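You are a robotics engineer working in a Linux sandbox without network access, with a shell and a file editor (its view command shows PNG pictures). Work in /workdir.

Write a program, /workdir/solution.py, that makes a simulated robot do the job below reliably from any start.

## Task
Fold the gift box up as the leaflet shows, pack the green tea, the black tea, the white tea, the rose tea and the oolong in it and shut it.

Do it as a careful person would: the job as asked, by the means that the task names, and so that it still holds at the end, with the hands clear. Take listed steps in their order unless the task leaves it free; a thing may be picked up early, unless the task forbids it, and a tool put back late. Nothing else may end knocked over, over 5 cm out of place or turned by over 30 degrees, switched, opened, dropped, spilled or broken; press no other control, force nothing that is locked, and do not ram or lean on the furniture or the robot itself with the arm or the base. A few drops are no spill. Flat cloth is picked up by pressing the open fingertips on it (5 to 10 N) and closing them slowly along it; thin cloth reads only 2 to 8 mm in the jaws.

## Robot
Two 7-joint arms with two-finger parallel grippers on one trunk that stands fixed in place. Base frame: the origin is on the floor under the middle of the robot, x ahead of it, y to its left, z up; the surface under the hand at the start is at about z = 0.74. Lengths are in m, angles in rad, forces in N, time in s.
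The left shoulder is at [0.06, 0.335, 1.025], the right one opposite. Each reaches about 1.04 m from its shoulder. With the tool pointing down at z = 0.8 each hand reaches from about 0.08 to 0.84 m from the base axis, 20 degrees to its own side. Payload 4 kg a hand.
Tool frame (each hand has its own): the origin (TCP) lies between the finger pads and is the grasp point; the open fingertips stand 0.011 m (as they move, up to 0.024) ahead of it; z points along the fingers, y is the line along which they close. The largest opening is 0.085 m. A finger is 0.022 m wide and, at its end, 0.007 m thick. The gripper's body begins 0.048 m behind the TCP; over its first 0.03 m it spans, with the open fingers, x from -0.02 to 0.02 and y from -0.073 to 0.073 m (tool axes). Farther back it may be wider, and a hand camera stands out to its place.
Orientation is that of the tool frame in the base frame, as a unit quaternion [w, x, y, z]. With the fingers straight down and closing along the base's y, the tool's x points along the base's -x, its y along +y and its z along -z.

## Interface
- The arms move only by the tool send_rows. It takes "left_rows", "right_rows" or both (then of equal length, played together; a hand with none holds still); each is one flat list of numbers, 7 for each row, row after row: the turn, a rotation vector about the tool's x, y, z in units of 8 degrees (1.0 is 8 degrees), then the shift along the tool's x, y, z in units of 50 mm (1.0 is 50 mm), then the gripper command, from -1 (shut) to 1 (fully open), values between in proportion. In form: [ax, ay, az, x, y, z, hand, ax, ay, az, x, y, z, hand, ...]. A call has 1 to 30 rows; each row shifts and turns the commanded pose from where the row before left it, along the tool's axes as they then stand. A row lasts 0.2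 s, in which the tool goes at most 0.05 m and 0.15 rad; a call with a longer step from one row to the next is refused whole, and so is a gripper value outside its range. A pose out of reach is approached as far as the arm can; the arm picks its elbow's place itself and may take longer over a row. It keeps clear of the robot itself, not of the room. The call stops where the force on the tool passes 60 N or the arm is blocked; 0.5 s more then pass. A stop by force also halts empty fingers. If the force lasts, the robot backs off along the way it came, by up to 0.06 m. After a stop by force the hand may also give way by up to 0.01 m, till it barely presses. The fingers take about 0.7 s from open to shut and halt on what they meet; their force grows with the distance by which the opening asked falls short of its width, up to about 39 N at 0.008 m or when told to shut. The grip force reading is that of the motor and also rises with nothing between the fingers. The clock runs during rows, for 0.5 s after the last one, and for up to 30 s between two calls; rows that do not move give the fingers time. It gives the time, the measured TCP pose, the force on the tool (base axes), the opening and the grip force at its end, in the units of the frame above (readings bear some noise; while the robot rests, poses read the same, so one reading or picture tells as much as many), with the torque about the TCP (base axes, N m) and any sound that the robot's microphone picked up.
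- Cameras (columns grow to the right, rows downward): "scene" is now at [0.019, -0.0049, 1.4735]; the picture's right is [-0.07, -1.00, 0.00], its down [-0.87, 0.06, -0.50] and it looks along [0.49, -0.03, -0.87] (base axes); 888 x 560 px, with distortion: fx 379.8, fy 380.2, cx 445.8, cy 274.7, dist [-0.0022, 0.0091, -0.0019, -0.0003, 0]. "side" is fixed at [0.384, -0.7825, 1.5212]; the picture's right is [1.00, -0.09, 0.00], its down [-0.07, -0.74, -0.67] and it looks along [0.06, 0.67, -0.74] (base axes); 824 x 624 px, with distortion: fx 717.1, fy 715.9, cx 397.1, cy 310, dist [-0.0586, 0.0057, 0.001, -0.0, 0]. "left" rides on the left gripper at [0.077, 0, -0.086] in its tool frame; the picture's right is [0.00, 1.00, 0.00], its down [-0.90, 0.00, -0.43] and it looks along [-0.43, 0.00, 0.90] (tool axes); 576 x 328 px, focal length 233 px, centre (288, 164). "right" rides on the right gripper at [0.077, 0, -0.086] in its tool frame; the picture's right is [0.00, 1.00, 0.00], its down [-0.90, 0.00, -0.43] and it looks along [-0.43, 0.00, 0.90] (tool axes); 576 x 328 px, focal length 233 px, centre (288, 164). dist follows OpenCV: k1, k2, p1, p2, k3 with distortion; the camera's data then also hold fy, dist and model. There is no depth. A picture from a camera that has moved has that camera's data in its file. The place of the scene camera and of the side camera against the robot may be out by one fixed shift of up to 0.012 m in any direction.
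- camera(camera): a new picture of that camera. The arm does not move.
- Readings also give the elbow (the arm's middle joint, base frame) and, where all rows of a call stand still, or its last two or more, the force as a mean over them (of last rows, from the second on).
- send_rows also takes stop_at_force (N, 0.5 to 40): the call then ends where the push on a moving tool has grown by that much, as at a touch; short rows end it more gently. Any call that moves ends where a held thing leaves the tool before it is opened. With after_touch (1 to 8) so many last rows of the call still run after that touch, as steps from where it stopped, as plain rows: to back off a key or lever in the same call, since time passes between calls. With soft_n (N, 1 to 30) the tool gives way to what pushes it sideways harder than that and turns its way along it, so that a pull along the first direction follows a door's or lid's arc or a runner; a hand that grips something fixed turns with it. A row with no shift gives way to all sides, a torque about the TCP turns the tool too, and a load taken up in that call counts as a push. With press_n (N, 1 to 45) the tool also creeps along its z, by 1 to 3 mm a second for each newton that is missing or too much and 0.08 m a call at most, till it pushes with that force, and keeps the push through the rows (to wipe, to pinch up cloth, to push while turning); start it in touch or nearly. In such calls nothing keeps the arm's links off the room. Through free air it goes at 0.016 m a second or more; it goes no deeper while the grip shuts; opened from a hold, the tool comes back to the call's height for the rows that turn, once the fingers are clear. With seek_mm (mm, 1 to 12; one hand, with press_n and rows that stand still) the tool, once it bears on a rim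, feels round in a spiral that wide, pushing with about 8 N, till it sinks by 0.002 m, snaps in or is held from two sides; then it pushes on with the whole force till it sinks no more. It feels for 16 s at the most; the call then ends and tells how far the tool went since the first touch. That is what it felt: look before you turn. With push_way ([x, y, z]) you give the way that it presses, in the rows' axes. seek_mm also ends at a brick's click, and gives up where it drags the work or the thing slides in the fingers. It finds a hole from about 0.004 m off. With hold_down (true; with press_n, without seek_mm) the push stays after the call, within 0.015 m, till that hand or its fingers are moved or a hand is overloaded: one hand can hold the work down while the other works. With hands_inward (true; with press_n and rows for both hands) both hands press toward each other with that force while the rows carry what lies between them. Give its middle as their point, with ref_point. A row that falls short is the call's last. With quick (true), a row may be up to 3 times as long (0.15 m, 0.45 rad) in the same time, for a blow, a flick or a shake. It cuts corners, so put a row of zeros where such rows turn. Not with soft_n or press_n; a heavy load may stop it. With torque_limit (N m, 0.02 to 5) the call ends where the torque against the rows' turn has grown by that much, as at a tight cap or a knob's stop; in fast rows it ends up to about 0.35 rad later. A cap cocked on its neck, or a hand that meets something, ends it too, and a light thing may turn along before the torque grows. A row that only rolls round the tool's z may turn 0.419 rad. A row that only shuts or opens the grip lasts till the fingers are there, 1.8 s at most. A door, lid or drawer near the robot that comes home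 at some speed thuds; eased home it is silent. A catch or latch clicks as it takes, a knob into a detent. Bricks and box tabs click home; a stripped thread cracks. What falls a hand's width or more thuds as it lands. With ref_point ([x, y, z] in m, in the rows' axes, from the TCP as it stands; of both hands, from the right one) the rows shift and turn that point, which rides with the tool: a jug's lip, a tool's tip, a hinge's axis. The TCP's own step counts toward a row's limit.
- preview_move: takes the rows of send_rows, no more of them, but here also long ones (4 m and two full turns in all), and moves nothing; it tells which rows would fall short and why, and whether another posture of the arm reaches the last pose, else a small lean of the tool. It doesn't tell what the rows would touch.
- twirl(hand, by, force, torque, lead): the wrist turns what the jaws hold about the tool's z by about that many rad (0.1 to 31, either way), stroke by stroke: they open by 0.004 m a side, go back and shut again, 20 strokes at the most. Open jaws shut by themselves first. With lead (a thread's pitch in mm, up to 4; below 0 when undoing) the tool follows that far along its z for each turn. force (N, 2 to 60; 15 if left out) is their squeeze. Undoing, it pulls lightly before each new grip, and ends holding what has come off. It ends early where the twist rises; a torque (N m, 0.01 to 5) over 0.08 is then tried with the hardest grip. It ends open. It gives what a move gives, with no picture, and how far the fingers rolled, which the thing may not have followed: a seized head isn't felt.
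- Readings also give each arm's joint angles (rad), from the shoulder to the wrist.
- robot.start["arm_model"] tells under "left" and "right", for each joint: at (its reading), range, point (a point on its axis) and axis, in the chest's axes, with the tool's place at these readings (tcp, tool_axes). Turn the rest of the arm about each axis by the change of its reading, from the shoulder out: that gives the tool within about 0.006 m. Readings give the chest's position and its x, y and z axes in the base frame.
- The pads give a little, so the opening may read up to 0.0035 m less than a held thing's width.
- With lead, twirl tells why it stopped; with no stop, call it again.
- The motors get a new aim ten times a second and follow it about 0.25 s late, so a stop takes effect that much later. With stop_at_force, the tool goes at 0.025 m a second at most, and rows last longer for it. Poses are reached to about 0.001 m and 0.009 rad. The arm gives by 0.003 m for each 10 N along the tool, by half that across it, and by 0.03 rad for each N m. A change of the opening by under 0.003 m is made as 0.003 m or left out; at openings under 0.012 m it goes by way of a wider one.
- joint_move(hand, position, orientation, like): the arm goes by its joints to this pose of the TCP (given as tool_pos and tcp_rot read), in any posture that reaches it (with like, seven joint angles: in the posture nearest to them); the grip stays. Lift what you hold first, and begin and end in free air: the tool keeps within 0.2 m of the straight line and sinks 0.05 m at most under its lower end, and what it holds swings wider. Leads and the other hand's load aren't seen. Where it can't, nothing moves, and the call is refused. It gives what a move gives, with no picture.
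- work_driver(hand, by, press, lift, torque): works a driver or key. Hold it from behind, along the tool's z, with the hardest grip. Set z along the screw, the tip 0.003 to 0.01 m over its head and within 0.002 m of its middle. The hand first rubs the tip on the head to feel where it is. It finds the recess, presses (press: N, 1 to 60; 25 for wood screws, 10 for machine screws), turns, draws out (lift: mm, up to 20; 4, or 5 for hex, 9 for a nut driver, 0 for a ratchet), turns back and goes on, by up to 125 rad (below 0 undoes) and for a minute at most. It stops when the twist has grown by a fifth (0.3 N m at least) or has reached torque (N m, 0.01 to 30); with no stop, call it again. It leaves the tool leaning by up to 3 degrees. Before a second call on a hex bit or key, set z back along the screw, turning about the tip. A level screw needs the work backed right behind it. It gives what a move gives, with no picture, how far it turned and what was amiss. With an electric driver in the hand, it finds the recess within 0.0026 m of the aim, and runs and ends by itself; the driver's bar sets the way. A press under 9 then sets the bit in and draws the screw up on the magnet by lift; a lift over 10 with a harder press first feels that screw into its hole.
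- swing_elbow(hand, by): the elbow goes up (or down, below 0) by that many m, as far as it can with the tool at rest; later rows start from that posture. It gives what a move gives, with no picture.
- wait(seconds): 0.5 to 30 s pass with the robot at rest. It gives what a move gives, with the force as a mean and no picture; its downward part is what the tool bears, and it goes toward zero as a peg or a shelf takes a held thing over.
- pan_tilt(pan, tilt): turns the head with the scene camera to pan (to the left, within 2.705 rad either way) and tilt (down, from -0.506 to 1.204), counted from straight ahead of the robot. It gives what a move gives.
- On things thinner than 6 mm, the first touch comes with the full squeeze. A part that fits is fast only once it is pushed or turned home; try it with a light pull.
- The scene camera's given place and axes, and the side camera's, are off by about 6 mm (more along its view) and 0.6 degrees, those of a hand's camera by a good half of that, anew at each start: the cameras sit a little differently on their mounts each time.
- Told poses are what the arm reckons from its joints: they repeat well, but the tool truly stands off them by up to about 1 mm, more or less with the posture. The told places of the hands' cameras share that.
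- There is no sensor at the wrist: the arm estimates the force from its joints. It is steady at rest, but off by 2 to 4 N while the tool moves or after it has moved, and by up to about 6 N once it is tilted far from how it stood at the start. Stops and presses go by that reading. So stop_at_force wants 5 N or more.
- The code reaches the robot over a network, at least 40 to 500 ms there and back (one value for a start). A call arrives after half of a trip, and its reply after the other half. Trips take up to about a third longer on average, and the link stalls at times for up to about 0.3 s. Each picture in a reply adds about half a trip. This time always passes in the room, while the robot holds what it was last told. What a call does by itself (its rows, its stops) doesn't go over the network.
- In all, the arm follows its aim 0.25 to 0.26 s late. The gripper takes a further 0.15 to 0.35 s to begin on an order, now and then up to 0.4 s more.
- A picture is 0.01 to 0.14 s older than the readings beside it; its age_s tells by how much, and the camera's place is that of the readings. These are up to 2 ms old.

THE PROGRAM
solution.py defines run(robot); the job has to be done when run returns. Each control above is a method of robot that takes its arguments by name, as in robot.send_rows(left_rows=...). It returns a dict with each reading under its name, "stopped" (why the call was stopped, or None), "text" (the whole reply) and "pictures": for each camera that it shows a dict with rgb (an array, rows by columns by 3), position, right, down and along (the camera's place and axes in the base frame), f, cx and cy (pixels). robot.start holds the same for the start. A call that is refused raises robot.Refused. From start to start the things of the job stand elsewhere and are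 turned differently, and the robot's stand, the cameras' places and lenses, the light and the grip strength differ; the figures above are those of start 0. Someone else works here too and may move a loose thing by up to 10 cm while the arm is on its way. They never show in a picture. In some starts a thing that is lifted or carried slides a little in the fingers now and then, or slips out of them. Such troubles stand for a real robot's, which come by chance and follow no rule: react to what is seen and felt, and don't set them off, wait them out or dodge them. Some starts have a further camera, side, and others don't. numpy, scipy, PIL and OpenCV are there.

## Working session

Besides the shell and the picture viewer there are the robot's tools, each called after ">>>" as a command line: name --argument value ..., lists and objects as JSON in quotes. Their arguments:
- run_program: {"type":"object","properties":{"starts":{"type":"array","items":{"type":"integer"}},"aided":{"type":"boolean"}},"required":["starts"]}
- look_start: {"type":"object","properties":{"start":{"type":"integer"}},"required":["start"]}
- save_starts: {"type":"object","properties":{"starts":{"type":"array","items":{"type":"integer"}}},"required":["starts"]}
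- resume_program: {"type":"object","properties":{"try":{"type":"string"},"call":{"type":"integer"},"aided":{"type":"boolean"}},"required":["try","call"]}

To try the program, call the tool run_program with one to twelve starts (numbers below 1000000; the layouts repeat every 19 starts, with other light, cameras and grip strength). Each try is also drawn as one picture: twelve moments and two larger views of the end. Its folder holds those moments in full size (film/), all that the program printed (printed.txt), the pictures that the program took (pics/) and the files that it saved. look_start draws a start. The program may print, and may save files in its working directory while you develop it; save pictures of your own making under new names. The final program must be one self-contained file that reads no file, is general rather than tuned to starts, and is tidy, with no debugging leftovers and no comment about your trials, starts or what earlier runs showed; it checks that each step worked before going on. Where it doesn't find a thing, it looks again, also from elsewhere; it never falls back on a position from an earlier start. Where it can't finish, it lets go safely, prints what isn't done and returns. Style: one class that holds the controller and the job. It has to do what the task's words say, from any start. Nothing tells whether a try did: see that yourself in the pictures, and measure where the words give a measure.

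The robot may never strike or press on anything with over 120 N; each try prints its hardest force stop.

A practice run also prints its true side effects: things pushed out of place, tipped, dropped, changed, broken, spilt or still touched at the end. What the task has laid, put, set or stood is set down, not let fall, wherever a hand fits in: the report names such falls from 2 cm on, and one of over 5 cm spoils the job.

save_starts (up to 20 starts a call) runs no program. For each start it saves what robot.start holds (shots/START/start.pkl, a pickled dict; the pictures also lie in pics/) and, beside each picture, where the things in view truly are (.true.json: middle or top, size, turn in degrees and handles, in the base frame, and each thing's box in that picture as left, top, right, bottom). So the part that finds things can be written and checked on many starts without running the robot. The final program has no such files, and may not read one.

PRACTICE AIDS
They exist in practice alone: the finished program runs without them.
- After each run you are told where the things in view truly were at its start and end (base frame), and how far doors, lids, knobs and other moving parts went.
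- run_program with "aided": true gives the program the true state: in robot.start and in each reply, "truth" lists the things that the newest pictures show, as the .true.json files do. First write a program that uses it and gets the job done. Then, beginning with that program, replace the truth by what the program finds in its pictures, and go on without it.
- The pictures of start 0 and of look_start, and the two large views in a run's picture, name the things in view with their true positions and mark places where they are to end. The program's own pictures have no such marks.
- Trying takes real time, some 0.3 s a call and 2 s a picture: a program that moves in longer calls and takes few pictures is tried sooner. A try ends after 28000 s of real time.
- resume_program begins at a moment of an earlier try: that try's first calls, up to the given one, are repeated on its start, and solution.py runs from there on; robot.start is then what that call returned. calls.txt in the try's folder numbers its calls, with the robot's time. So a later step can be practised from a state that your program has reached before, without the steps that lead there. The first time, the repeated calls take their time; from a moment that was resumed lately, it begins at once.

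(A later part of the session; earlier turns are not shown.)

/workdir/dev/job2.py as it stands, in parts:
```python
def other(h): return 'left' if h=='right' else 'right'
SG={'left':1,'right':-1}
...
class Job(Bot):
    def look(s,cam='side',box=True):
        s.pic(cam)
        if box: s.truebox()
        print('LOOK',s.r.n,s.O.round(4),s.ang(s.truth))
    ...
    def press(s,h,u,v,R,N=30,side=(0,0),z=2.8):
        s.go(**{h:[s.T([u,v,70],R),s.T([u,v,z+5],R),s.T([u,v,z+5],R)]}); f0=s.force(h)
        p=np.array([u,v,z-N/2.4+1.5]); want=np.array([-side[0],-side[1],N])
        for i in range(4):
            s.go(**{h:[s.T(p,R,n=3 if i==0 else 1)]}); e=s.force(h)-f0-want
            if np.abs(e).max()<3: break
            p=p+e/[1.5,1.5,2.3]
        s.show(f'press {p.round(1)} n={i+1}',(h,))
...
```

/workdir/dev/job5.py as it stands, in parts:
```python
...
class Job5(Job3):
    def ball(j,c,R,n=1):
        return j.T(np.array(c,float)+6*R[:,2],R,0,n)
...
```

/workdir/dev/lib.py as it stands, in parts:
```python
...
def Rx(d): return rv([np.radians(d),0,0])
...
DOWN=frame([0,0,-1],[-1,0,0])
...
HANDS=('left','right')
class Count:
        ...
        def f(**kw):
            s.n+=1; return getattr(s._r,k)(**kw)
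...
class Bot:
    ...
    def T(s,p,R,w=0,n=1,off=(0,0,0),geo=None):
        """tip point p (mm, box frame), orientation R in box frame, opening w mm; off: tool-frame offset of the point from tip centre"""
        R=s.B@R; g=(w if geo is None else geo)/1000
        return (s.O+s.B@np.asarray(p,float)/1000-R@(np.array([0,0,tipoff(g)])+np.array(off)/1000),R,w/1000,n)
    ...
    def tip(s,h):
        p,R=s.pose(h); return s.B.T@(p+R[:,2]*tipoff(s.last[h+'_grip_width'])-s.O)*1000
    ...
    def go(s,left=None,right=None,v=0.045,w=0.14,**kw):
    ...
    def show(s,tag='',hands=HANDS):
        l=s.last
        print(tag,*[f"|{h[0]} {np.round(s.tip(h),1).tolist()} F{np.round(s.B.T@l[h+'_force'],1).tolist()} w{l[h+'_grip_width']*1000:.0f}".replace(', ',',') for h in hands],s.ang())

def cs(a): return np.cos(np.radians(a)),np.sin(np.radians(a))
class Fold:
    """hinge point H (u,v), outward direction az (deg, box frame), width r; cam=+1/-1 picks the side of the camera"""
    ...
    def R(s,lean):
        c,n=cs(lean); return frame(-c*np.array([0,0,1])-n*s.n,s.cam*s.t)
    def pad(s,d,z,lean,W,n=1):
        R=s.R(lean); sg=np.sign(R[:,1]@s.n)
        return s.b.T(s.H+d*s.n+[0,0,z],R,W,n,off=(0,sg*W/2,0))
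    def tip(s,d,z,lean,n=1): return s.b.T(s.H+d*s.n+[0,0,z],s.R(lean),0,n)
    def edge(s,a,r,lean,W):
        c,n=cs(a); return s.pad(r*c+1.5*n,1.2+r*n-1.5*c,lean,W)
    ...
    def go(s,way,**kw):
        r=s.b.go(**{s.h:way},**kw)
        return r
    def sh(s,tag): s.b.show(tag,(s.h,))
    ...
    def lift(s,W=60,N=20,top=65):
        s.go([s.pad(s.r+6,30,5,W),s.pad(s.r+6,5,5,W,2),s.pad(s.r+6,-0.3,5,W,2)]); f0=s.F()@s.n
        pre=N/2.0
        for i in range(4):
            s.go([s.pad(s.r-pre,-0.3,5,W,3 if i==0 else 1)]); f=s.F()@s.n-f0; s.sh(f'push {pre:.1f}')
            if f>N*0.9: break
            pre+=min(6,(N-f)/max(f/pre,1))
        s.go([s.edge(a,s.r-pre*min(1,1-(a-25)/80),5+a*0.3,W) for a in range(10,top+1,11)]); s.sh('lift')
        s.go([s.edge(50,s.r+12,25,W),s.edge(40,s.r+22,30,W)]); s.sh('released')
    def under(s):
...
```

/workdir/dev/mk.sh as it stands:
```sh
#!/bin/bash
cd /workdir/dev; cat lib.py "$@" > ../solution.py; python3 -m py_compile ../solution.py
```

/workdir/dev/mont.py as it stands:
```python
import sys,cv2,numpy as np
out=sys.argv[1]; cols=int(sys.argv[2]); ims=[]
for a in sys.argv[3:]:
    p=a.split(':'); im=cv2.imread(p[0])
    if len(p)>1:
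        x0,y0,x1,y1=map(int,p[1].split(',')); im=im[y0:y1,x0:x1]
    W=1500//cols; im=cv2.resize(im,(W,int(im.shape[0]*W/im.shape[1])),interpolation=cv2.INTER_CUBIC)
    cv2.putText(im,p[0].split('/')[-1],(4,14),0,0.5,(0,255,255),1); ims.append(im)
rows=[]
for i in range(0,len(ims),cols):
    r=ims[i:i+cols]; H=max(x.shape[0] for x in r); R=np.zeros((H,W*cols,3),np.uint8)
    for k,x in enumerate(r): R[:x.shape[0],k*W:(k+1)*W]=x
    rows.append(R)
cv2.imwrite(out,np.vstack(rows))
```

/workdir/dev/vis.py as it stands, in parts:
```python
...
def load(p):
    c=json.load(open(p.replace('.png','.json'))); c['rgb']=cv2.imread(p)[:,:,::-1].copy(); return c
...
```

View /workdir/runs/045_start12/pics/161_side.png

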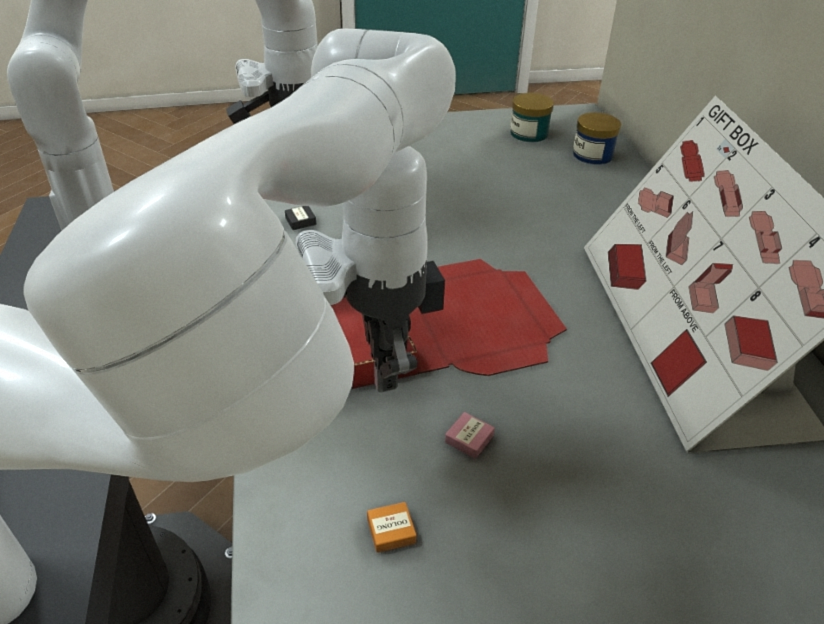

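View /workdir/start0/pics/000_scene.png

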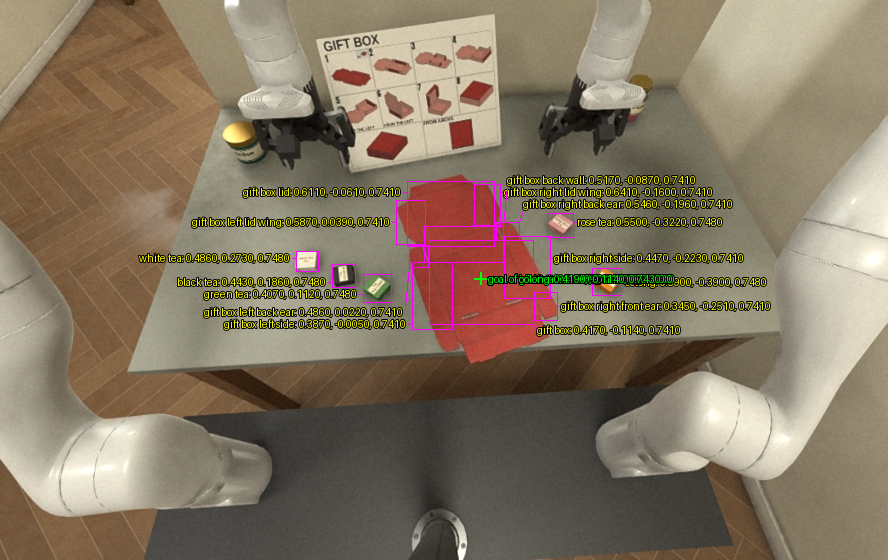

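```bash
cd /workdir; python3 -c "
import json
t=json.load(open('shots/12/pics/000_scene.true.json'))
t=t['things'] if isinstance(t,dict) else t
for x in t: print(json.dumps(x)[:420])
"
```

```text
{"name": "gift box", "centre": [0.471, -0.014, 0.741], "size": [0.183, 0.163, 0.003], "yaw": -84.0, "tilt": 0, "foot_top_z": [0.74, 0.743], "box": [389, 243, 484, 319]}
{"name": "green tea", "centre": [0.501, 0.21, 0.748], "size": [0.044, 0.044, 0.017], "yaw": 168.0, "tilt": 0, "foot_top_z": [0.74, 0.757], "box": [318, 261, 345, 283]}
{"name": "gift box inside", "top": [0.473, -0.014, 0.743], "size": [0.156, 0.126], "yaw": -84.0}
{"name": "black tea", "centre": [0.411, 0.303, 0.748], "size": [0.044, 0.044, 0.017], "yaw": -75.0, "tilt": 0, "foot_top_z": [0.74, 0.757], "box": [270, 297, 296, 324]}
{"name": "white tea", "centre": [0.583, 0.335, 0.748], "size": [0.044, 0.044, 0.017], "yaw": 116.0, "tilt": 0, "foot_top_z": [0.74, 0.757], "box": [267, 232, 293, 257]}
{"name": "rose tea", "centre": [0.588, -0.208, 0.748], "size": [0.044, 0.044, 0.017], "yaw": -134.0, "tilt": 0, "foot_top_z": [0.74, 0.757], "box": [500, 218, 527, 242]}
{"name": "oolong", "centre": [0.475, -0.318, 0.748], "size": [0.044, 0.044, 0.017], "yaw": -174.0, "tilt": 0, "foot_top_z": [0.74, 0.757], "box": [558, 256, 584, 279]}
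{"name": "gift box right side", "centre": [0.482, -0.126, 0.741], "moves": "turns", "axis": [-1.0, -0.1, 0.0], "pivot": [0.48, -0.105, 0.741], "now": 0.0, "shut_open": [90.0, 0.0], "box": [469, 241, 503, 304]}
{"name": "gift box right back ear", "centre": [0.584, -0.116, 0.741], "handles": [[0.602, -0.11, 0.741]], "moves": "turns", "axis": [0.1, -1.0, 0.0], "pivot": [0.56, -0.119, 0.741], "now": 0.0, "shut_open": [90.0, 0.0], "box": [465, 226, 486, 244]}
{"name": "gift box right front ear", "centre": [0.378, -0.137, 0.741], "handles": [[0.356, -0.135, 0.741]], "moves": "turns", "axis": [-0.1, 1.0, 0.0], "pivot": [0.405, -0.135, 0.741], "now": -0.0, "shut_open": [90.0, 0.0], "box": [485, 301, 506, 328]}
{"name": "gift box back wall", "centre": [0.574, -0.004, 0.741], "moves": "turns", "axis": [0.1, -1.0, 0.0], "pivot": [0.552, -0.006, 0.741], "now": -0.0, "shut_open": [90.0, 0.0], "box": [387, 229, 468, 254]}
{"name": "gift box right lid wing", "centre": [0.685, -0.097, 0.741], "handles": [[0.695, -0.106, 0.741]], "moves": "turns", "axis": [-1.0, -0.1, 0.0], "pivot": [0.68, -0.08, 0.741], "now": 0.0, "shut_open": [90.0, 0.0], "box": [452, 185, 473, 227]}
{"name": "gift box front wall", "centre": [0.368, -0.024, 0.741], "moves": "turns", "axis": [-0.1, 1.0, 0.0], "pivot": [0.39, -0.022, 0.741], "now": -0.0, "shut_open": [90.0, 0.0], "box": [396, 305, 489, 338]}
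{"name": "gift box left side", "centre": [0.46, 0.099, 0.741], "moves": "turns", "axis": [1.0, 0.1, 0.0], "pivot": [0.462, 0.077, 0.741], "now": 0.0, "shut_open": [90.0, 0.0], "box": [371, 255, 397, 320]}
{"name": "gift box wall top", "centre": [0.344, -0.027, 0.741], "moves": "turns", "axis": [-0.1, 1.0, 0.0], "pivot": [0.347, -0.026, 0.741], "now": -0.0, "shut_open": [90.0, 0.0], "box": [400, 324, 487, 340]}
{"name": "gift box lid", "centre": [0.671, 0.006, 0.741], "moves": "turns", "axis": [0.1, -1.0, 0.0], "pivot": [0.595, -0.001, 0.741], "now": 0.0, "shut_open": [90.0, 0.0], "box": [383, 183, 463, 239]}
```

```bash
cd /workdir; ls *.png 2>/dev/null | head -50; ls /tmp/*.png 2>/dev/null | head -30; python3 dev/mont.py /tmp/l.png 1 runs/045_start12/pics/161_side.png:570,90,824,460
```

```text
/tmp/m.png
```

View /tmp/l.png

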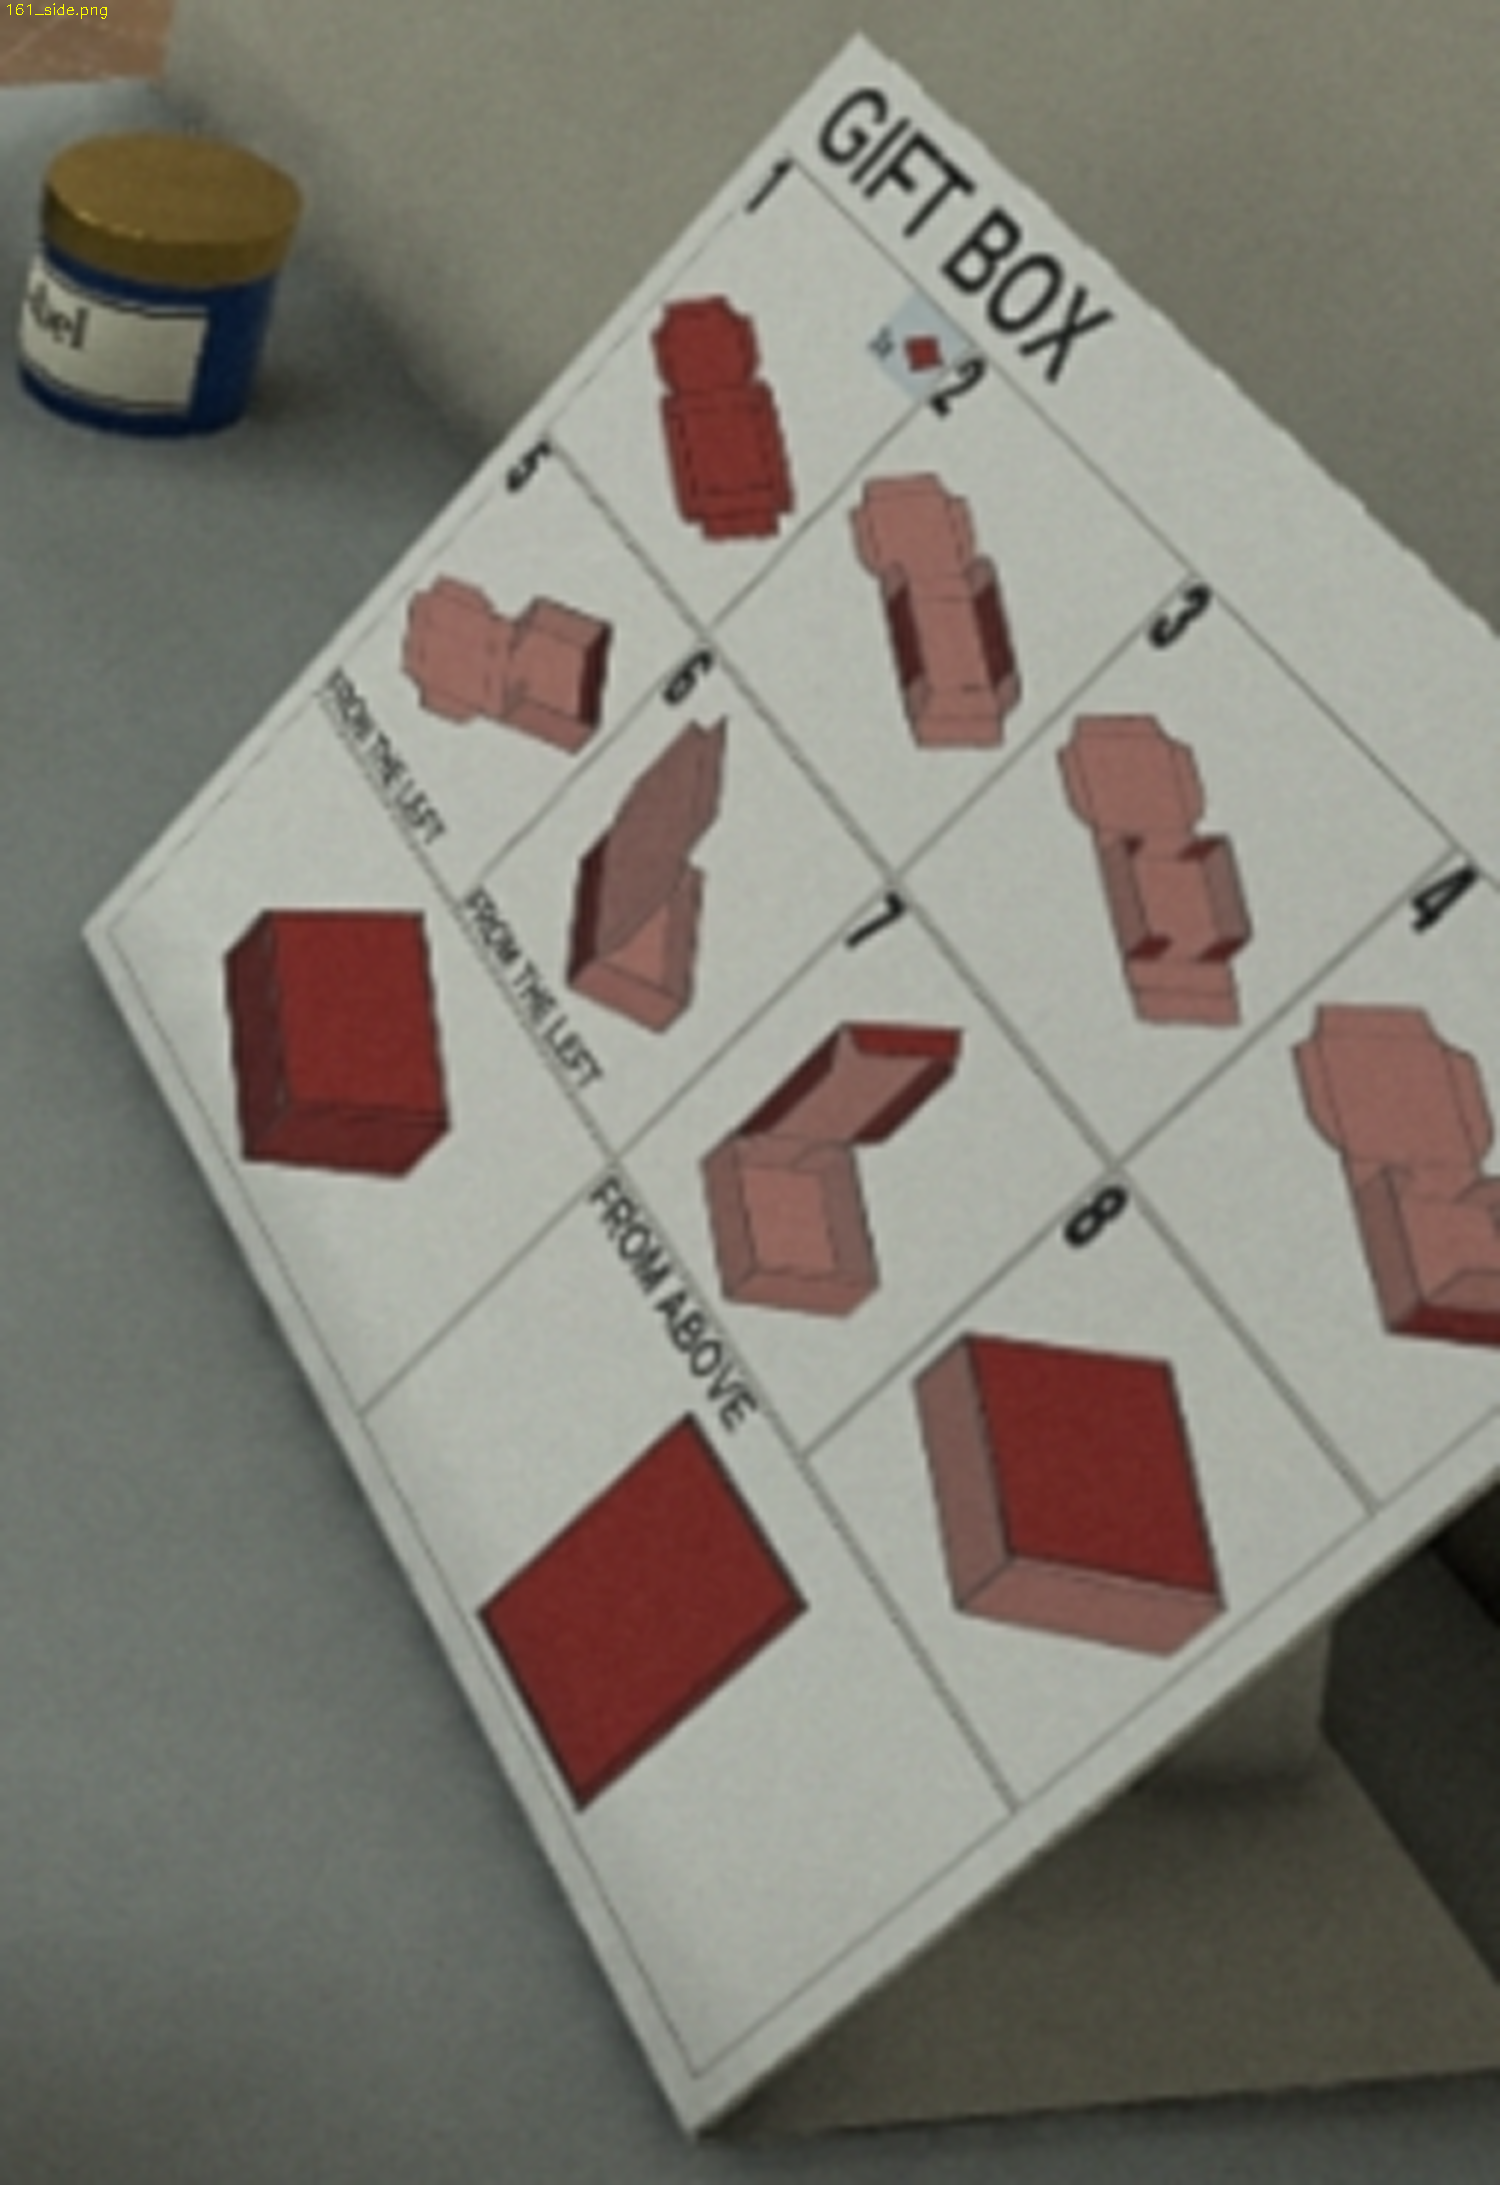

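```bash
cd /workdir
cat > dev/job6.py <<'E'
class Job6(Job5):
    def bp(j,f,a,rho,ln,N=0,n=1):
        """shut ball on outer face of panel at angle a, lever rho"""
        c,m=cs(a); o=7.4-N/1.8
        ctr=f.H+f.n*(rho*c+o*m)+np.array([0,0,1.4+rho*m-o*c])
        return j.ball(ctr,f.R(ln),n)
    def flap(j,f,top,ln=30,hold=15,pre=9):
        r=f.r; W=85
        f.go([f.pad(r+6,60,5,W),f.pad(r+6,5,5,W,2),f.pad(r+6,-2,5,W,2)]); f.sh('down')
        f.go([f.pad(r-pre,-2,5,W,3)]); f.sh('push')
        f.go([f.edge(a,r-pre,min(5,10-a*0.25),W) for a in (10,20,30,40,50,60,68)]); f.sh('lifted')
        f.go([f.pad(r+5,20,10,W),f.pad(r+12,42,ln*0.7,W),f.tip(r+14,42,ln,4)]); f.sh('released')
        f.go([f.tip(r+10,3,ln,2),f.tip(r-2,3,ln)]); f.sh('under')
        for a in (60,90,120,150):
            f.go([j.bp(f,a-15,r*0.7,ln,5),j.bp(f,a,r*0.7,ln,5)]); f.sh(f'a {a}')
        f.go([j.bp(f,top,r*0.7,ln,5,hold)]); f.sh('held')
        f.go([j.bp(f,a,r*0.7,ln,0) for a in (140,120,100,80,65)]+[f.tip(30,65,10)]); f.sh('rest')
    def wing(j,h,top=150):
        g=SG[h]; j.press(other(h),212,g*-5,Rx(28*g)@DOWN,30,(0,5*g))
        j.flap(Fold(j,h,(212,g*86.6),g*90,34.4,cam=g),top)
        j.go(**{x:[j.T([212,SG[x]*(100 if x==h else 5),90],j.B.T@j.cmd[x][1]),j.T([150,SG[x]*220,130],DOWN)] for x in HANDS}); j.look()
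def run(robot):
    j=Job6(robot); j.look(); j.wing('right'); j.wing('left',160)
E
dev/mk.sh job2.py job3.py job5.py job6.py
```

```text
(no output)
```

>>> resume_program --try "045_start12" --call 130 --aided true

```text
start 12: the program ran to its end; ended at 269 s after 37 calls; force stops 0; side effects: none; picture: runs/046_start12/film.png
truly, at the start (base frame, m): gift box middle [0.471, -0.014, 0.741], turned -84.0 degrees; green tea middle [0.501, 0.21, 0.748], turned 168.0 degrees; gift box inside top [0.473, -0.014, 0.743], turned -84.0 degrees; black tea middle [0.411, 0.303, 0.748], turned -75.0 degrees; white tea middle [0.583, 0.335, 0.748], turned 116.0 degrees; rose tea middle [0.588, -0.208, 0.748], turned -134.0 degrees; oolong middle [0.475, -0.318, 0.748], turned -174.0 degrees; gift box right side middle [0.482, -0.126, 0.741], turned to 0.0 degrees (shut 90.0, open 0.0); gift box right back ear middle [0.584, -0.116, 0.741], turned to 0.0 degrees (shut 90.0, open 0.0); gift box right front ear middle [0.378, -0.137, 0.741], turned to -0.0 degrees (shut 90.0, open 0.0); gift box back wall middle [0.574, -0.004, 0.741], turned to -0.0 degrees (shut 90.0, open 0.0); gift box right lid wing middle [0.685, -0.097, 0.741], turned to 0.0 degrees (shut 90.0, open 0.0); gift box front wall middle [0.368, -0.024, 0.741], turned to -0.0 degrees (shut 90.0, open 0.0); gift box left side middle [0.46, 0.099, 0.741], turned to 0.0 degrees (shut 90.0, open 0.0); gift box wall top middle [0.344, -0.027, 0.741], turned to -0.0 degrees (shut 90.0, open 0.0); gift box lid middle [0.671, 0.006, 0.741], turned to 0.0 degrees (shut 90.0, open 0.0)
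truly, at the end (base frame, m): gift box middle [0.451, -0.011, 0.742], turned -82.0 degrees; green tea middle [0.501, 0.21, 0.748], turned 168.0 degrees; gift box inside top [0.453, -0.011, 0.743], turned -82.0 degrees; black tea middle [0.411, 0.303, 0.748], turned -75.0 degrees; white tea middle [0.583, 0.335, 0.748], turned 116.0 degrees; rose tea middle [0.588, -0.208, 0.748], turned -134.0 degrees; oolong middle [0.475, -0.318, 0.748], turned -174.0 degrees; gift box right lid wing middle [0.668, -0.084, 0.742], turned to 2.8 degrees (shut 90.0, open 0.0); gift box left lid wing middle [0.639, 0.12, 0.743], turned to 3.5 degrees (shut 90.0, open 0.0); gift box right back ear middle [0.538, -0.067, 0.763], turned to 92.0 degrees (shut 90.0, open 0.0); gift box left back ear middle [0.519, 0.067, 0.763], turned to 91.5 degrees (shut 90.0, open 0.0); gift box right side middle [0.464, -0.102, 0.763], turned to 89.2 degrees (shut 90.0, open 0.0); gift box left side middle [0.438, 0.08, 0.763], turned to 89.1 degrees (shut 90.0, open 0.0); gift box back wall middle [0.554, 0.004, 0.742], turned to -0.0 degrees (shut 90.0, open 0.0); gift box lid middle [0.651, 0.017, 0.741], turned to 0.0 degrees (shut 90.0, open 0.0); gift box lid flap middle [0.743, 0.031, 0.742], turned to 0.1 degrees (shut 90.0, open 0.0)
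truly, parts that move: gift box right side turns from 90 (shut) to 0 (open) degrees: 0 at the start, 0 to 89.2 on the way, 89.2 at the end; gift box right back ear turns from 90 (shut) to 0 (open) degrees: 0 at the start, 0 to 92 on the way, 92 at the end; gift box right front ear turns from 90 (shut) to 0 (open) degrees: -0 at the start, -0 to 90.1 on the way, 89.5 at the end; gift box back wall turns from 90 (shut) to 0 (open) degrees: -0 at the start, -0.1 to -0 on the way, -0 at the end; gift box right lid wing turns from 90 (shut) to 0 (open) degrees: 0 at the start, 0 to 2.8 on the way, 2.8 at the end; gift box front wall turns from 90 (shut) to 0 (open) degrees: -0 at the start, -0 to 90.6 on the way, 89.3 at the end; gift box left side turns from 90 (shut) to 0 (open) degrees: 0 at the start, 0 to 89.1 on the way, 89.1 at the end; gift box wall top turns from 90 (shut) to 0 (open) degrees: -0 at the start, -0 to 89.5 on the way, 89.5 at the end
=90 fw=89
press [205.3   5.4 -19. ] n=4 |l [211.7,3.7,2.1] F[-0.6,2.4,30.6] w0 box[0,0,2]-82 lbe=92 rbe=92 rs=89 ls=89
down |r [211.4,-84.0,4.1] F[-0.6,-0.7,3.0] w86 box[0,0,2]-82 rbe=92 lbe=92 rs=89 ls=89
push |r [212.6,-79.3,3.5] F[-1.4,-12.2,4.7] w86 box[0,0,2]-82 rbe=92 lbe=92 rs=89 ls=89
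lifted |r [216.8,-73.2,19.8] F[-1.0,-25.9,1.4] w85 box[2,3,2]-82 rlw=3 rbe=92 lbe=92 rs=89 ls=89
released |r [211.8,-134.7,41.8] F[2.3,-0.3,-1.9] w0 box[2,3,2]-82 rlw=3 lbe=92 rbe=92 rs=89 ls=89
under |r [211.4,-118.3,3.5] F[1.7,-0.6,-0.9] w0 box[2,3,2]-82 rlw=1 lbe=92 rbe=92 rs=89 ls=89
a 60 |r [212.6,-100.2,14.2] F[1.6,-0.2,-1.6] w0 box[2,3,2]-82 rlw=3 rbe=92 lbe=92 rs=89 ls=89
a 90 |r [212.7,-89.1,19.9] F[2.8,-1.3,-2.5] w0 box[2,3,2]-82 rlw=3 rbe=92 lbe=92 rs=89 ls=89
a 120 |r [211.7,-76.4,18.7] F[1.9,-1.4,-1.9] w0 box[2,3,2]-82 rlw=3 rbe=92 lbe=92 rs=89 ls=89
a 150 |r [212.3,-65.5,11.6] F[0.6,-0.5,-2.4] w0 box[2,3,2]-82 rlw=3 rbe=92 lbe=92 rs=89 ls=89
held |r [211.9,-65.8,11.2] F[1.0,-0.5,-2.2] w0 box[2,3,2]-82 rlw=3 rbe=92 lbe=92 rs=89 ls=89
rest |r [212.0,-117.9,63.7] F[0.8,-1.8,-1.6] w0 box[2,3,2]-82 rlw=3 lbe=92 rbe=92 rs=89 ls=89
LOOK 19 [ 0.452 -0.008  0.74 ] box[0,0,2]-82 rlw=3 lbe=92 rbe=92 ls=89 rs=89
press [206.1  -3.4 -18.6] n=4 |r [212.6,-5.1,3.8] F[2.7,-4.7,26.3] w0 box[0,0,2]-82 rlw=3 rbe=92 lbe=92 rs=89 ls=89
down |l [210.9,83.9,3.0] F[0.9,-0.4,3.5] w86 box[0,0,2]-82 rlw=3 lbe=92 rbe=92 ls=89 rs=89
push |l [211.9,79.6,2.4] F[-2.3,12.1,4.9] w86 box[0,0,2]-82 rlw=3 lbe=92 rbe=92 ls=89 rs=89
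lifted |l [215.8,71.0,17.8] F[-2.6,25.4,3.3] w85 box[1,-4,2]-82 llw=4 rlw=3 lbe=92 rbe=92 ls=89 rs=89
released |l [211.1,134.6,41.9] F[0.7,-2.1,1.0] w0 box[1,-4,2]-82 llw=4 rlw=3 rbe=92 lbe=92 ls=89 rs=89
under |l [211.8,119.2,2.3] F[0.6,-1.9,1.5] w0 box[1,-4,2]-82 llw=3 rlw=3 rbe=92 lbe=92 ls=89 rs=89
a 60 |l [210.9,99.3,13.8] F[0.7,-0.7,1.2] w0 box[1,-4,2]-82 llw=4 rlw=3 lbe=92 rbe=92 ls=89 rs=89
a 90 |l [211.6,88.1,19.5] F[1.0,-0.8,1.1] w0 box[1,-4,2]-82 llw=4 rlw=3 lbe=92 rbe=92 ls=89 rs=89
a 120 |l [212.2,75.9,19.0] F[0.2,-1.5,1.3] w0 box[1,-4,2]-82 llw=4 rlw=3 lbe=92 rbe=92 ls=89 rs=89
a 150 |l [211.2,64.5,11.4] F[-0.4,-0.7,1.0] w0 box[1,-4,2]-82 llw=4 rlw=3 lbe=92 rbe=92 ls=89 rs=89
held |l [211.9,62.8,7.5] F[-0.3,-1.3,2.0] w0 box[1,-4,2]-82 llw=4 rlw=3 lbe=92 rbe=92 ls=89 rs=89
rest |l [210.9,117.0,63.4] F[1.2,-1.5,0.6] w0 box[1,-4,2]-82 llw=4 rlw=3 rbe=92 lbe=92 ls=89 rs=89
LOOK 37 [ 0.451 -0.011  0.74 ] box[0,0,2]-82 rlw=3 llw=4 rbe=92 lbe=92 rs=89 ls=89
```

```bash
cd /workdir; python3 - <<'E'
s=open('dev/job6.py').read()
s=s.replace("f.go([f.edge(a,r-pre,min(5,10-a*0.25),W) for a in (10,20,30,40,50,60,68)]); f.sh('lifted')","f.go([f.edge(a,r-pre*min(1,1-(a-25)/80),5+a*0.3,W) for a in np.linspace(10,68,6)]); j.show('lifted')")
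s=s.replace("f.go([f.pad(r-pre,-2,5,W,3)]); f.sh('push')","f.go([f.pad(r-pre,-2,5,W,3)]); j.show('push')")
s=s.replace("f.pad(r+5,20,10,W)","f.pad(r+5,24,25,W)").replace("ln*0.7","ln")
s=s.replace("212,g*-5,","212,g*-25,").replace("else 5)","else 25)")
open('dev/job6.py','w').write(s)
E
dev/mk.sh job2.py job3.py job5.py job6.py
```

```text
(no output)
```

>>> resume_program --try "045_start12" --call 130 --aided true

```text
start 12: the program ran to its end; ended at 267 s after 36 calls; force stops 0; side effects: none; picture: runs/047_start12/film.png
truly, at the start (base frame, m): gift box middle [0.471, -0.014, 0.741], turned -84.0 degrees; green tea middle [0.501, 0.21, 0.748], turned 168.0 degrees; gift box inside top [0.473, -0.014, 0.743], turned -84.0 degrees; black tea middle [0.411, 0.303, 0.748], turned -75.0 degrees; white tea middle [0.583, 0.335, 0.748], turned 116.0 degrees; rose tea middle [0.588, -0.208, 0.748], turned -134.0 degrees; oolong middle [0.475, -0.318, 0.748], turned -174.0 degrees; gift box right side middle [0.482, -0.126, 0.741], turned to 0.0 degrees (shut 90.0, open 0.0); gift box right back ear middle [0.584, -0.116, 0.741], turned to 0.0 degrees (shut 90.0, open 0.0); gift box right front ear middle [0.378, -0.137, 0.741], turned to -0.0 degrees (shut 90.0, open 0.0); gift box back wall middle [0.574, -0.004, 0.741], turned to -0.0 degrees (shut 90.0, open 0.0); gift box right lid wing middle [0.685, -0.097, 0.741], turned to 0.0 degrees (shut 90.0, open 0.0); gift box front wall middle [0.368, -0.024, 0.741], turned to -0.0 degrees (shut 90.0, open 0.0); gift box left side middle [0.46, 0.099, 0.741], turned to 0.0 degrees (shut 90.0, open 0.0); gift box wall top middle [0.344, -0.027, 0.741], turned to -0.0 degrees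 (shut 90.0, open 0.0); gift box lid middle [0.671, 0.006, 0.741], turned to 0.0 degrees (shut 90.0, open 0.0)
truly, at the end (base frame, m): gift box middle [0.45, -0.011, 0.742], turned -82.0 degrees; green tea middle [0.501, 0.21, 0.748], turned 168.0 degrees; gift box inside top [0.452, -0.011, 0.743], turned -82.0 degrees; black tea middle [0.411, 0.303, 0.748], turned -75.0 degrees; white tea middle [0.583, 0.335, 0.748], turned 116.0 degrees; rose tea middle [0.588, -0.208, 0.748], turned -134.0 degrees; oolong middle [0.475, -0.318, 0.748], turned -174.0 degrees; gift box left lid wing middle [0.639, 0.118, 0.744], turned to 8.1 degrees (shut 90.0, open 0.0); gift box right lid wing middle [0.666, -0.086, 0.742], turned to 2.4 degrees (shut 90.0, open 0.0); gift box left back ear middle [0.518, 0.066, 0.763], turned to 91.5 degrees (shut 90.0, open 0.0); gift box right back ear middle [0.536, -0.068, 0.763], turned to 92.0 degrees (shut 90.0, open 0.0); gift box left side middle [0.438, 0.08, 0.763], turned to 89.1 degrees (shut 90.0, open 0.0); gift box right side middle [0.463, -0.102, 0.763], turned to 89.2 degrees (shut 90.0, open 0.0); gift box back wall middle [0.553, 0.003, 0.742], turned to -0.0 degrees (shut 90.0, open 0.0); gift box lid middle [0.65, 0.016, 0.741], turned to 0.0 degrees (shut 90.0, open 0.0); gift box lid flap middle [0.743, 0.028, 0.742], turned to 0.1 degrees (shut 90.0, open 0.0)
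truly, parts that move: gift box right side turns from 90 (shut) to 0 (open) degrees: 0 at the start, 0 to 89.2 on the way, 89.2 at the end; gift box right back ear turns from 90 (shut) to 0 (open) degrees: 0 at the start, 0 to 92 on the way, 92 at the end; gift box right front ear turns from 90 (shut) to 0 (open) degrees: -0 at the start, -0 to 89.5 on the way, 89.5 at the end; gift box back wall turns from 90 (shut) to 0 (open) degrees: -0 at the start, -0.1 to -0 on the way, -0 at the end; gift box right lid wing turns from 90 (shut) to 0 (open) degrees: 0 at the start, 0 to 2.6 on the way, 2.4 at the end; gift box front wall turns from 90 (shut) to 0 (open) degrees: -0 at the start, -0 to 89.3 on the way, 89.3 at the end; gift box left side turns from 90 (shut) to 0 (open) degrees: 0 at the start, 0 to 89.1 on the way, 89.1 at the end; gift box wall top turns from 90 (shut) to 0 (open) degrees: -0 at the start, -0 to 89.5 on the way, 89.5 at the end
F[0.1,-0.6,3.8] w86 box[1,0,2]-82 rbe=92 lbe=92 rs=89 ls=89
push |l [211.4,24.2,2.1] F[-0.4,2.8,30.0] w0 |r [213.1,-79.6,3.7] F[-2.1,-13.2,5.2] w86 box[1,0,2]-82 rbe=92 lbe=92 rs=89 ls=89
lifted |l [211.5,24.2,2.0] F[-0.7,2.6,30.0] w0 |r [211.9,-61.5,46.3] F[1.3,-0.8,-2.8] w85 box[1,0,2]-82 rlw=3 lbe=92 rbe=92 rs=89 ls=89
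released |r [212.0,-136.3,40.9] F[2.2,-0.4,-1.3] w0 box[1,0,2]-82 rlw=3 lbe=92 rbe=92 ls=89 rs=89
under |r [211.8,-120.3,4.1] F[1.3,-3.5,-0.1] w0 box[1,0,2]-82 lbe=92 rbe=92 rs=89 ls=89
a 60 |r [212.0,-100.5,14.4] F[1.9,-1.5,-2.3] w0 box[1,0,2]-82 rlw=2 lbe=92 rbe=92 rs=89 ls=89
a 90 |r [211.7,-88.8,19.9] F[0.8,0.1,-1.9] w0 box[1,0,2]-82 rlw=2 lbe=92 rbe=92 rs=89 ls=89
a 120 |r [212.1,-76.5,18.3] F[2.3,-1.0,-1.8] w0 box[1,0,2]-82 rlw=2 lbe=92 rbe=92 rs=89 ls=89
a 150 |r [211.5,-65.4,11.6] F[2.0,-1.2,-1.5] w0 box[1,0,2]-82 rlw=2 rbe=92 lbe=92 rs=89 ls=89
held |r [211.5,-65.5,11.6] F[1.8,-1.3,-1.4] w0 box[1,0,2]-82 rlw=2 rbe=92 lbe=92 rs=89 ls=89
rest |r [211.6,-118.2,64.4] F[1.1,-1.0,-0.1] w0 box[1,0,2]-82 rlw=2 lbe=92 rbe=92 ls=89 rs=89
LOOK 19 [ 0.451 -0.011  0.74 ] box[0,0,2]-82 rlw=2 lbe=92 rbe=92 ls=89 rs=89
press [206.9 -22.3 -16.5] n=3 |r [212.4,-25.9,3.8] F[-0.0,-7.4,25.2] w0 box[0,0,2]-82 rlw=2 rbe=92 lbe=92 rs=89 ls=89
down |l [211.1,83.8,3.0] F[0.6,-0.5,5.1] w85 box[0,0,2]-82 rlw=2 lbe=92 rbe=92 ls=89 rs=89
push |l [211.6,78.9,2.3] F[-2.6,13.1,5.9] w86 |r [212.4,-25.9,3.8] F[0.2,-7.4,25.0] w0 box[0,0,2]-82 rlw=2 lbe=92 rbe=92 ls=89 rs=89
lifted |l [210.4,60.0,46.3] F[2.1,-0.3,1.3] w85 |r [212.4,-25.9,3.9] F[0.1,-7.5,25.2] w0 box[0,0,2]-82 llw=6 rlw=2 lbe=92 rbe=92 ls=89 rs=89
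released |l [210.4,133.9,41.9] F[-0.2,-3.0,2.2] w0 box[0,0,2]-82 rlw=2 llw=6 rbe=92 lbe=92 rs=89 ls=89
under |l [210.6,124.7,1.5] F[-1.5,8.8,3.4] w0 box[0,0,2]-82 llw=6 rlw=2 rbe=92 lbe=92 ls=89 rs=89
a 60 |l [211.4,99.7,14.1] F[-0.3,-1.7,1.2] w0 box[2,0,2]-83 llw=8 rlw=2 rbe=92 lbe=92 ls=89 rs=89
a 90 |l [211.1,88.2,20.0] F[0.3,-1.6,0.6] w0 box[2,0,2]-83 llw=8 rlw=2 lbe=92 rbe=92 ls=89 rs=89
a 120 |l [211.2,76.1,18.5] F[1.3,-1.9,1.8] w0 box[2,0,2]-83 llw=8 rlw=2 lbe=92 rbe=92 ls=89 rs=89
a 150 |l [211.0,64.4,10.9] F[1.1,-2.4,2.3] w0 box[2,0,2]-83 llw=8 rlw=2 lbe=92 rbe=92 ls=89 rs=89
held |l [210.9,63.2,7.9] F[1.1,-1.9,2.6] w0 box[2,0,2]-83 llw=8 rlw=2 lbe=92 rbe=92 ls=89 rs=89
rest |l [210.7,116.0,64.0] F[1.3,-0.6,0.1] w0 box[2,0,2]-83 rlw=2 llw=8 rbe=92 lbe=92 rs=89 ls=89
LOOK 36 [ 0.45  -0.011  0.74 ] box[0,0,2]-82 llw=8 rlw=2 lbe=92 rbe=92 ls=89 rs=89
```

```bash
cd /workdir; cat > dev/r10.py <<'E'
def run(robot):
    j=Job6(robot); j.look(); h='right'; g=-1
    j.press(other(h),212,g*-25,Rx(28*g)@DOWN,30,(0,5*g))
    f=Fold(j,h,(212,g*86.6),g*90,34.4,cam=g); r=f.r; W=85
    for pre,ln in ((9,5),(13,5),(11,-3),(11,15)):
        print('--',pre,ln)
        f.go([f.pad(r+6,40,ln,W),f.pad(r+6,5,ln,W,2),f.pad(r+6,-2,ln,W,2)]); j.look('right',box=False)
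        f.go([f.pad(r-pre,-2,ln,W,3)]); f.sh('push')
        for z in (0,2,4,6,9):
            f.go([f.pad(r-pre,z,ln,W)]); f.sh(f'z {z}')
        j.look('right',box=False)
        f.go([f.pad(r+6,12,ln,W)])
E
dev/mk.sh job2.py job3.py job5.py job6.py r10.py
```

```text
(no output)
```

>>> resume_program --try "045_start12" --call 130 --aided true

```text
start 12: the program ran to its end; ended at 250 s after 46 calls; force stops 0; side effects: gb box lid is still touched; picture: runs/048_start12/film.png
truly, at the start (base frame, m): gift box middle [0.471, -0.014, 0.741], turned -84.0 degrees; green tea middle [0.501, 0.21, 0.748], turned 168.0 degrees; gift box inside top [0.473, -0.014, 0.743], turned -84.0 degrees; black tea middle [0.411, 0.303, 0.748], turned -75.0 degrees; white tea middle [0.583, 0.335, 0.748], turned 116.0 degrees; rose tea middle [0.588, -0.208, 0.748], turned -134.0 degrees; oolong middle [0.475, -0.318, 0.748], turned -174.0 degrees; gift box right side middle [0.482, -0.126, 0.741], turned to 0.0 degrees (shut 90.0, open 0.0); gift box right back ear middle [0.584, -0.116, 0.741], turned to 0.0 degrees (shut 90.0, open 0.0); gift box right front ear middle [0.378, -0.137, 0.741], turned to -0.0 degrees (shut 90.0, open 0.0); gift box back wall middle [0.574, -0.004, 0.741], turned to -0.0 degrees (shut 90.0, open 0.0); gift box right lid wing middle [0.685, -0.097, 0.741], turned to 0.0 degrees (shut 90.0, open 0.0); gift box front wall middle [0.368, -0.024, 0.741], turned to -0.0 degrees (shut 90.0, open 0.0); gift box left side middle [0.46, 0.099, 0.741], turned to 0.0 degrees (shut 90.0, open 0.0); gift box wall top middle [0.344, -0.027, 0.741], turned to -0.0 degrees (shut 90.0, open 0.0); gift box lid middle [0.671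, 0.006, 0.741], turned to 0.0 degrees (shut 90.0, open 0.0)
truly, at the end (base frame, m): gift box middle [0.454, -0.011, 0.742], turned -82.0 degrees; green tea middle [0.501, 0.21, 0.748], turned 168.0 degrees; gift box inside top [0.455, -0.011, 0.743], turned -82.0 degrees; black tea middle [0.411, 0.303, 0.748], turned -75.0 degrees; white tea middle [0.583, 0.335, 0.748], turned 116.0 degrees; rose tea middle [0.588, -0.208, 0.748], turned -134.0 degrees; oolong middle [0.475, -0.318, 0.748], turned -174.0 degrees; gift box right lid wing middle [0.67, -0.085, 0.742], turned to 0.3 degrees (shut 90.0, open 0.0); gift box lid middle [0.653, 0.017, 0.741], turned to 0.0 degrees (shut 90.0, open 0.0); gift box left lid wing middle [0.641, 0.12, 0.741], turned to 0.1 degrees (shut 90.0, open 0.0); gift box lid flap middle [0.746, 0.03, 0.741], turned to 0.1 degrees (shut 90.0, open 0.0); gift box back wall middle [0.556, 0.003, 0.741], turned to -0.0 degrees (shut 90.0, open 0.0); gift box right back ear middle [0.54, -0.067, 0.763], turned to 92.0 degrees (shut 90.0, open 0.0); gift box left back ear middle [0.521, 0.066, 0.763], turned to 91.5 degrees (shut 90.0, open 0.0); gift box right side middle [0.466, -0.102, 0.763], turned to 89.2 degrees (shut 90.0, open 0.0); gift box left side middle [0.441, 0.08, 0.763], turned to 89.1 degrees (shut 90.0, open 0.0)
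truly, parts that move: gift box right side turns from 90 (shut) to 0 (open) degrees: 0 at the start, 0 to 89.2 on the way, 89.2 at the end; gift box right back ear turns from 90 (shut) to 0 (open) degrees: 0 at the start, 0 to 92 on the way, 92 at the end; gift box right front ear turns from 90 (shut) to 0 (open) degrees: -0 at the start, -0 to 89.5 on the way, 89.5 at the end; gift box back wall turns from 90 (shut) to 0 (open) degrees: -0 at the start, -0.1 to -0 on the way, -0 at the end; gift box right lid wing turns from 90 (shut) to 0 (open) degrees: 0 at the start, 0 to 10.9 on the way, 0.3 at the end; gift box front wall turns from 90 (shut) to 0 (open) degrees: -0 at the start, -0 to 89.3 on the way, 89.3 at the end; gift box left side turns from 90 (shut) to 0 (open) degrees: 0 at the start, 0 to 89.1 on the way, 89.1 at the end; gift box wall top turns from 90 (shut) to 0 (open) degrees: -0 at the start, -0 to 89.5 on the way, 89.5 at the end
.8,3.9] F[-1.3,-12.9,1.1] w86 box[0,0,2]-82 rbe=92 lbe=92 rs=89 ls=89
z 4 |r [212.6,-79.3,5.3] F[-0.7,-12.1,-0.5] w86 box[0,0,2]-82 rlw=2 rbe=92 lbe=92 rs=89 ls=89
z 6 |r [212.6,-79.2,7.2] F[-0.0,-12.5,-1.1] w86 box[0,0,2]-82 rlw=5 rbe=92 lbe=92 rs=89 ls=89
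z 9 |r [212.8,-78.8,9.6] F[0.3,-11.4,-2.0] w86 box[0,0,2]-82 rlw=10 rbe=92 lbe=92 rs=89 ls=89
LOOK 15 [ 0.453 -0.011  0.74 ] box[0,0,2]-82 rlw=10 rbe=92 lbe=92 rs=89 ls=89
-- 13 5
LOOK 18 [ 0.453 -0.011  0.74 ] box[0,0,2]-82 rbe=92 lbe=92 rs=89 ls=89
push |r [213.1,-79.5,3.6] F[-4.2,-16.2,6.4] w86 box[0,0,2]-82 rbe=92 lbe=92 rs=89 ls=89
z 0 |r [213.1,-79.5,3.7] F[-3.8,-15.9,2.9] w86 box[0,0,2]-82 rbe=92 lbe=92 rs=89 ls=89
z 2 |r [213.1,-79.5,4.1] F[-2.5,-15.5,0.4] w86 box[1,0,2]-82 rlw=0 rbe=92 lbe=92 rs=89 ls=89
z 4 |r [213.0,-79.3,5.3] F[-2.2,-15.7,-0.4] w86 box[1,0,2]-82 rlw=3 rbe=92 lbe=92 rs=89 ls=89
z 6 |r [213.1,-78.9,7.6] F[-1.7,-15.8,-1.2] w86 box[1,0,2]-82 rlw=6 rbe=92 lbe=92 rs=89 ls=89
z 9 |r [213.1,-78.8,10.4] F[-0.6,-14.6,-1.9] w86 box[1,0,2]-82 rlw=11 rbe=92 lbe=92 rs=89 ls=89
LOOK 25 [ 0.453 -0.011  0.74 ] box[1,0,2]-82 rlw=11 rbe=92 lbe=92 rs=89 ls=89
-- 11 -3
LOOK 28 [ 0.453 -0.011  0.74 ] box[1,0,2]-82 rbe=92 lbe=92 rs=89 ls=89
push |r [213.9,-71.3,1.9] F[-0.5,-5.0,9.6] w86 box[1,0,2]-82 rbe=92 lbe=92 rs=89 ls=89
z 0 |r [213.9,-70.4,1.9] F[0.5,-4.2,7.7] w86 box[1,0,2]-82 rbe=92 lbe=92 rs=89 ls=89
z 2 |r [213.5,-69.2,1.9] F[1.5,-2.2,4.4] w86 box[1,0,2]-82 rbe=92 lbe=92 rs=89 ls=89
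z 4 |r [212.7,-68.2,3.0] F[1.8,-1.3,3.2] w86 box[1,0,2]-82 rbe=92 lbe=92 rs=89 ls=89
z 6 |r [211.8,-68.0,4.3] F[0.3,-1.0,2.8] w86 box[1,0,2]-82 rbe=92 lbe=92 rs=89 ls=89
z 9 |r [211.8,-67.8,6.5] F[0.2,-0.3,0.8] w85 box[1,0,2]-82 rbe=92 lbe=92 rs=89 ls=89
LOOK 35 [ 0.453 -0.011  0.74 ] box[1,0,2]-82 rbe=92 lbe=92 rs=89 ls=89
-- 11 15
LOOK 38 [ 0.453 -0.011  0.74 ] box[1,0,2]-82 rbe=92 lbe=92 rs=89 ls=89
push |r [213.6,-80.2,11.9] F[-1.4,-13.9,6.3] w86 box[1,0,2]-82 rbe=92 lbe=92 rs=89 ls=89
z 0 |r [213.5,-80.1,12.1] F[-1.3,-14.2,3.5] w86 box[1,0,2]-82 rbe=92 lbe=92 rs=89 ls=89
z 2 |r [213.4,-80.2,12.3] F[-0.4,-13.9,0.8] w86 box[1,0,2]-82 rbe=92 lbe=92 rs=89 ls=89
z 4 |r [213.4,-80.2,12.5] F[0.3,-13.7,-0.3] w86 box[1,0,2]-82 rbe=92 lbe=92 rs=89 ls=89
z 6 |r [213.2,-79.9,14.2] F[0.7,-13.8,-1.0] w86 box[1,0,2]-82 rlw=3 rbe=92 lbe=92 rs=89 ls=89
z 9 |r [213.4,-79.4,16.5] F[1.0,-13.9,-1.3] w86 box[1,0,2]-82 rlw=8 rbe=92 lbe=92 rs=89 ls=89
LOOK 45 [ 0.453 -0.011  0.74 ] box[1,0,2]-82 rlw=8 rbe=92 lbe=92 rs=89 ls=89
```

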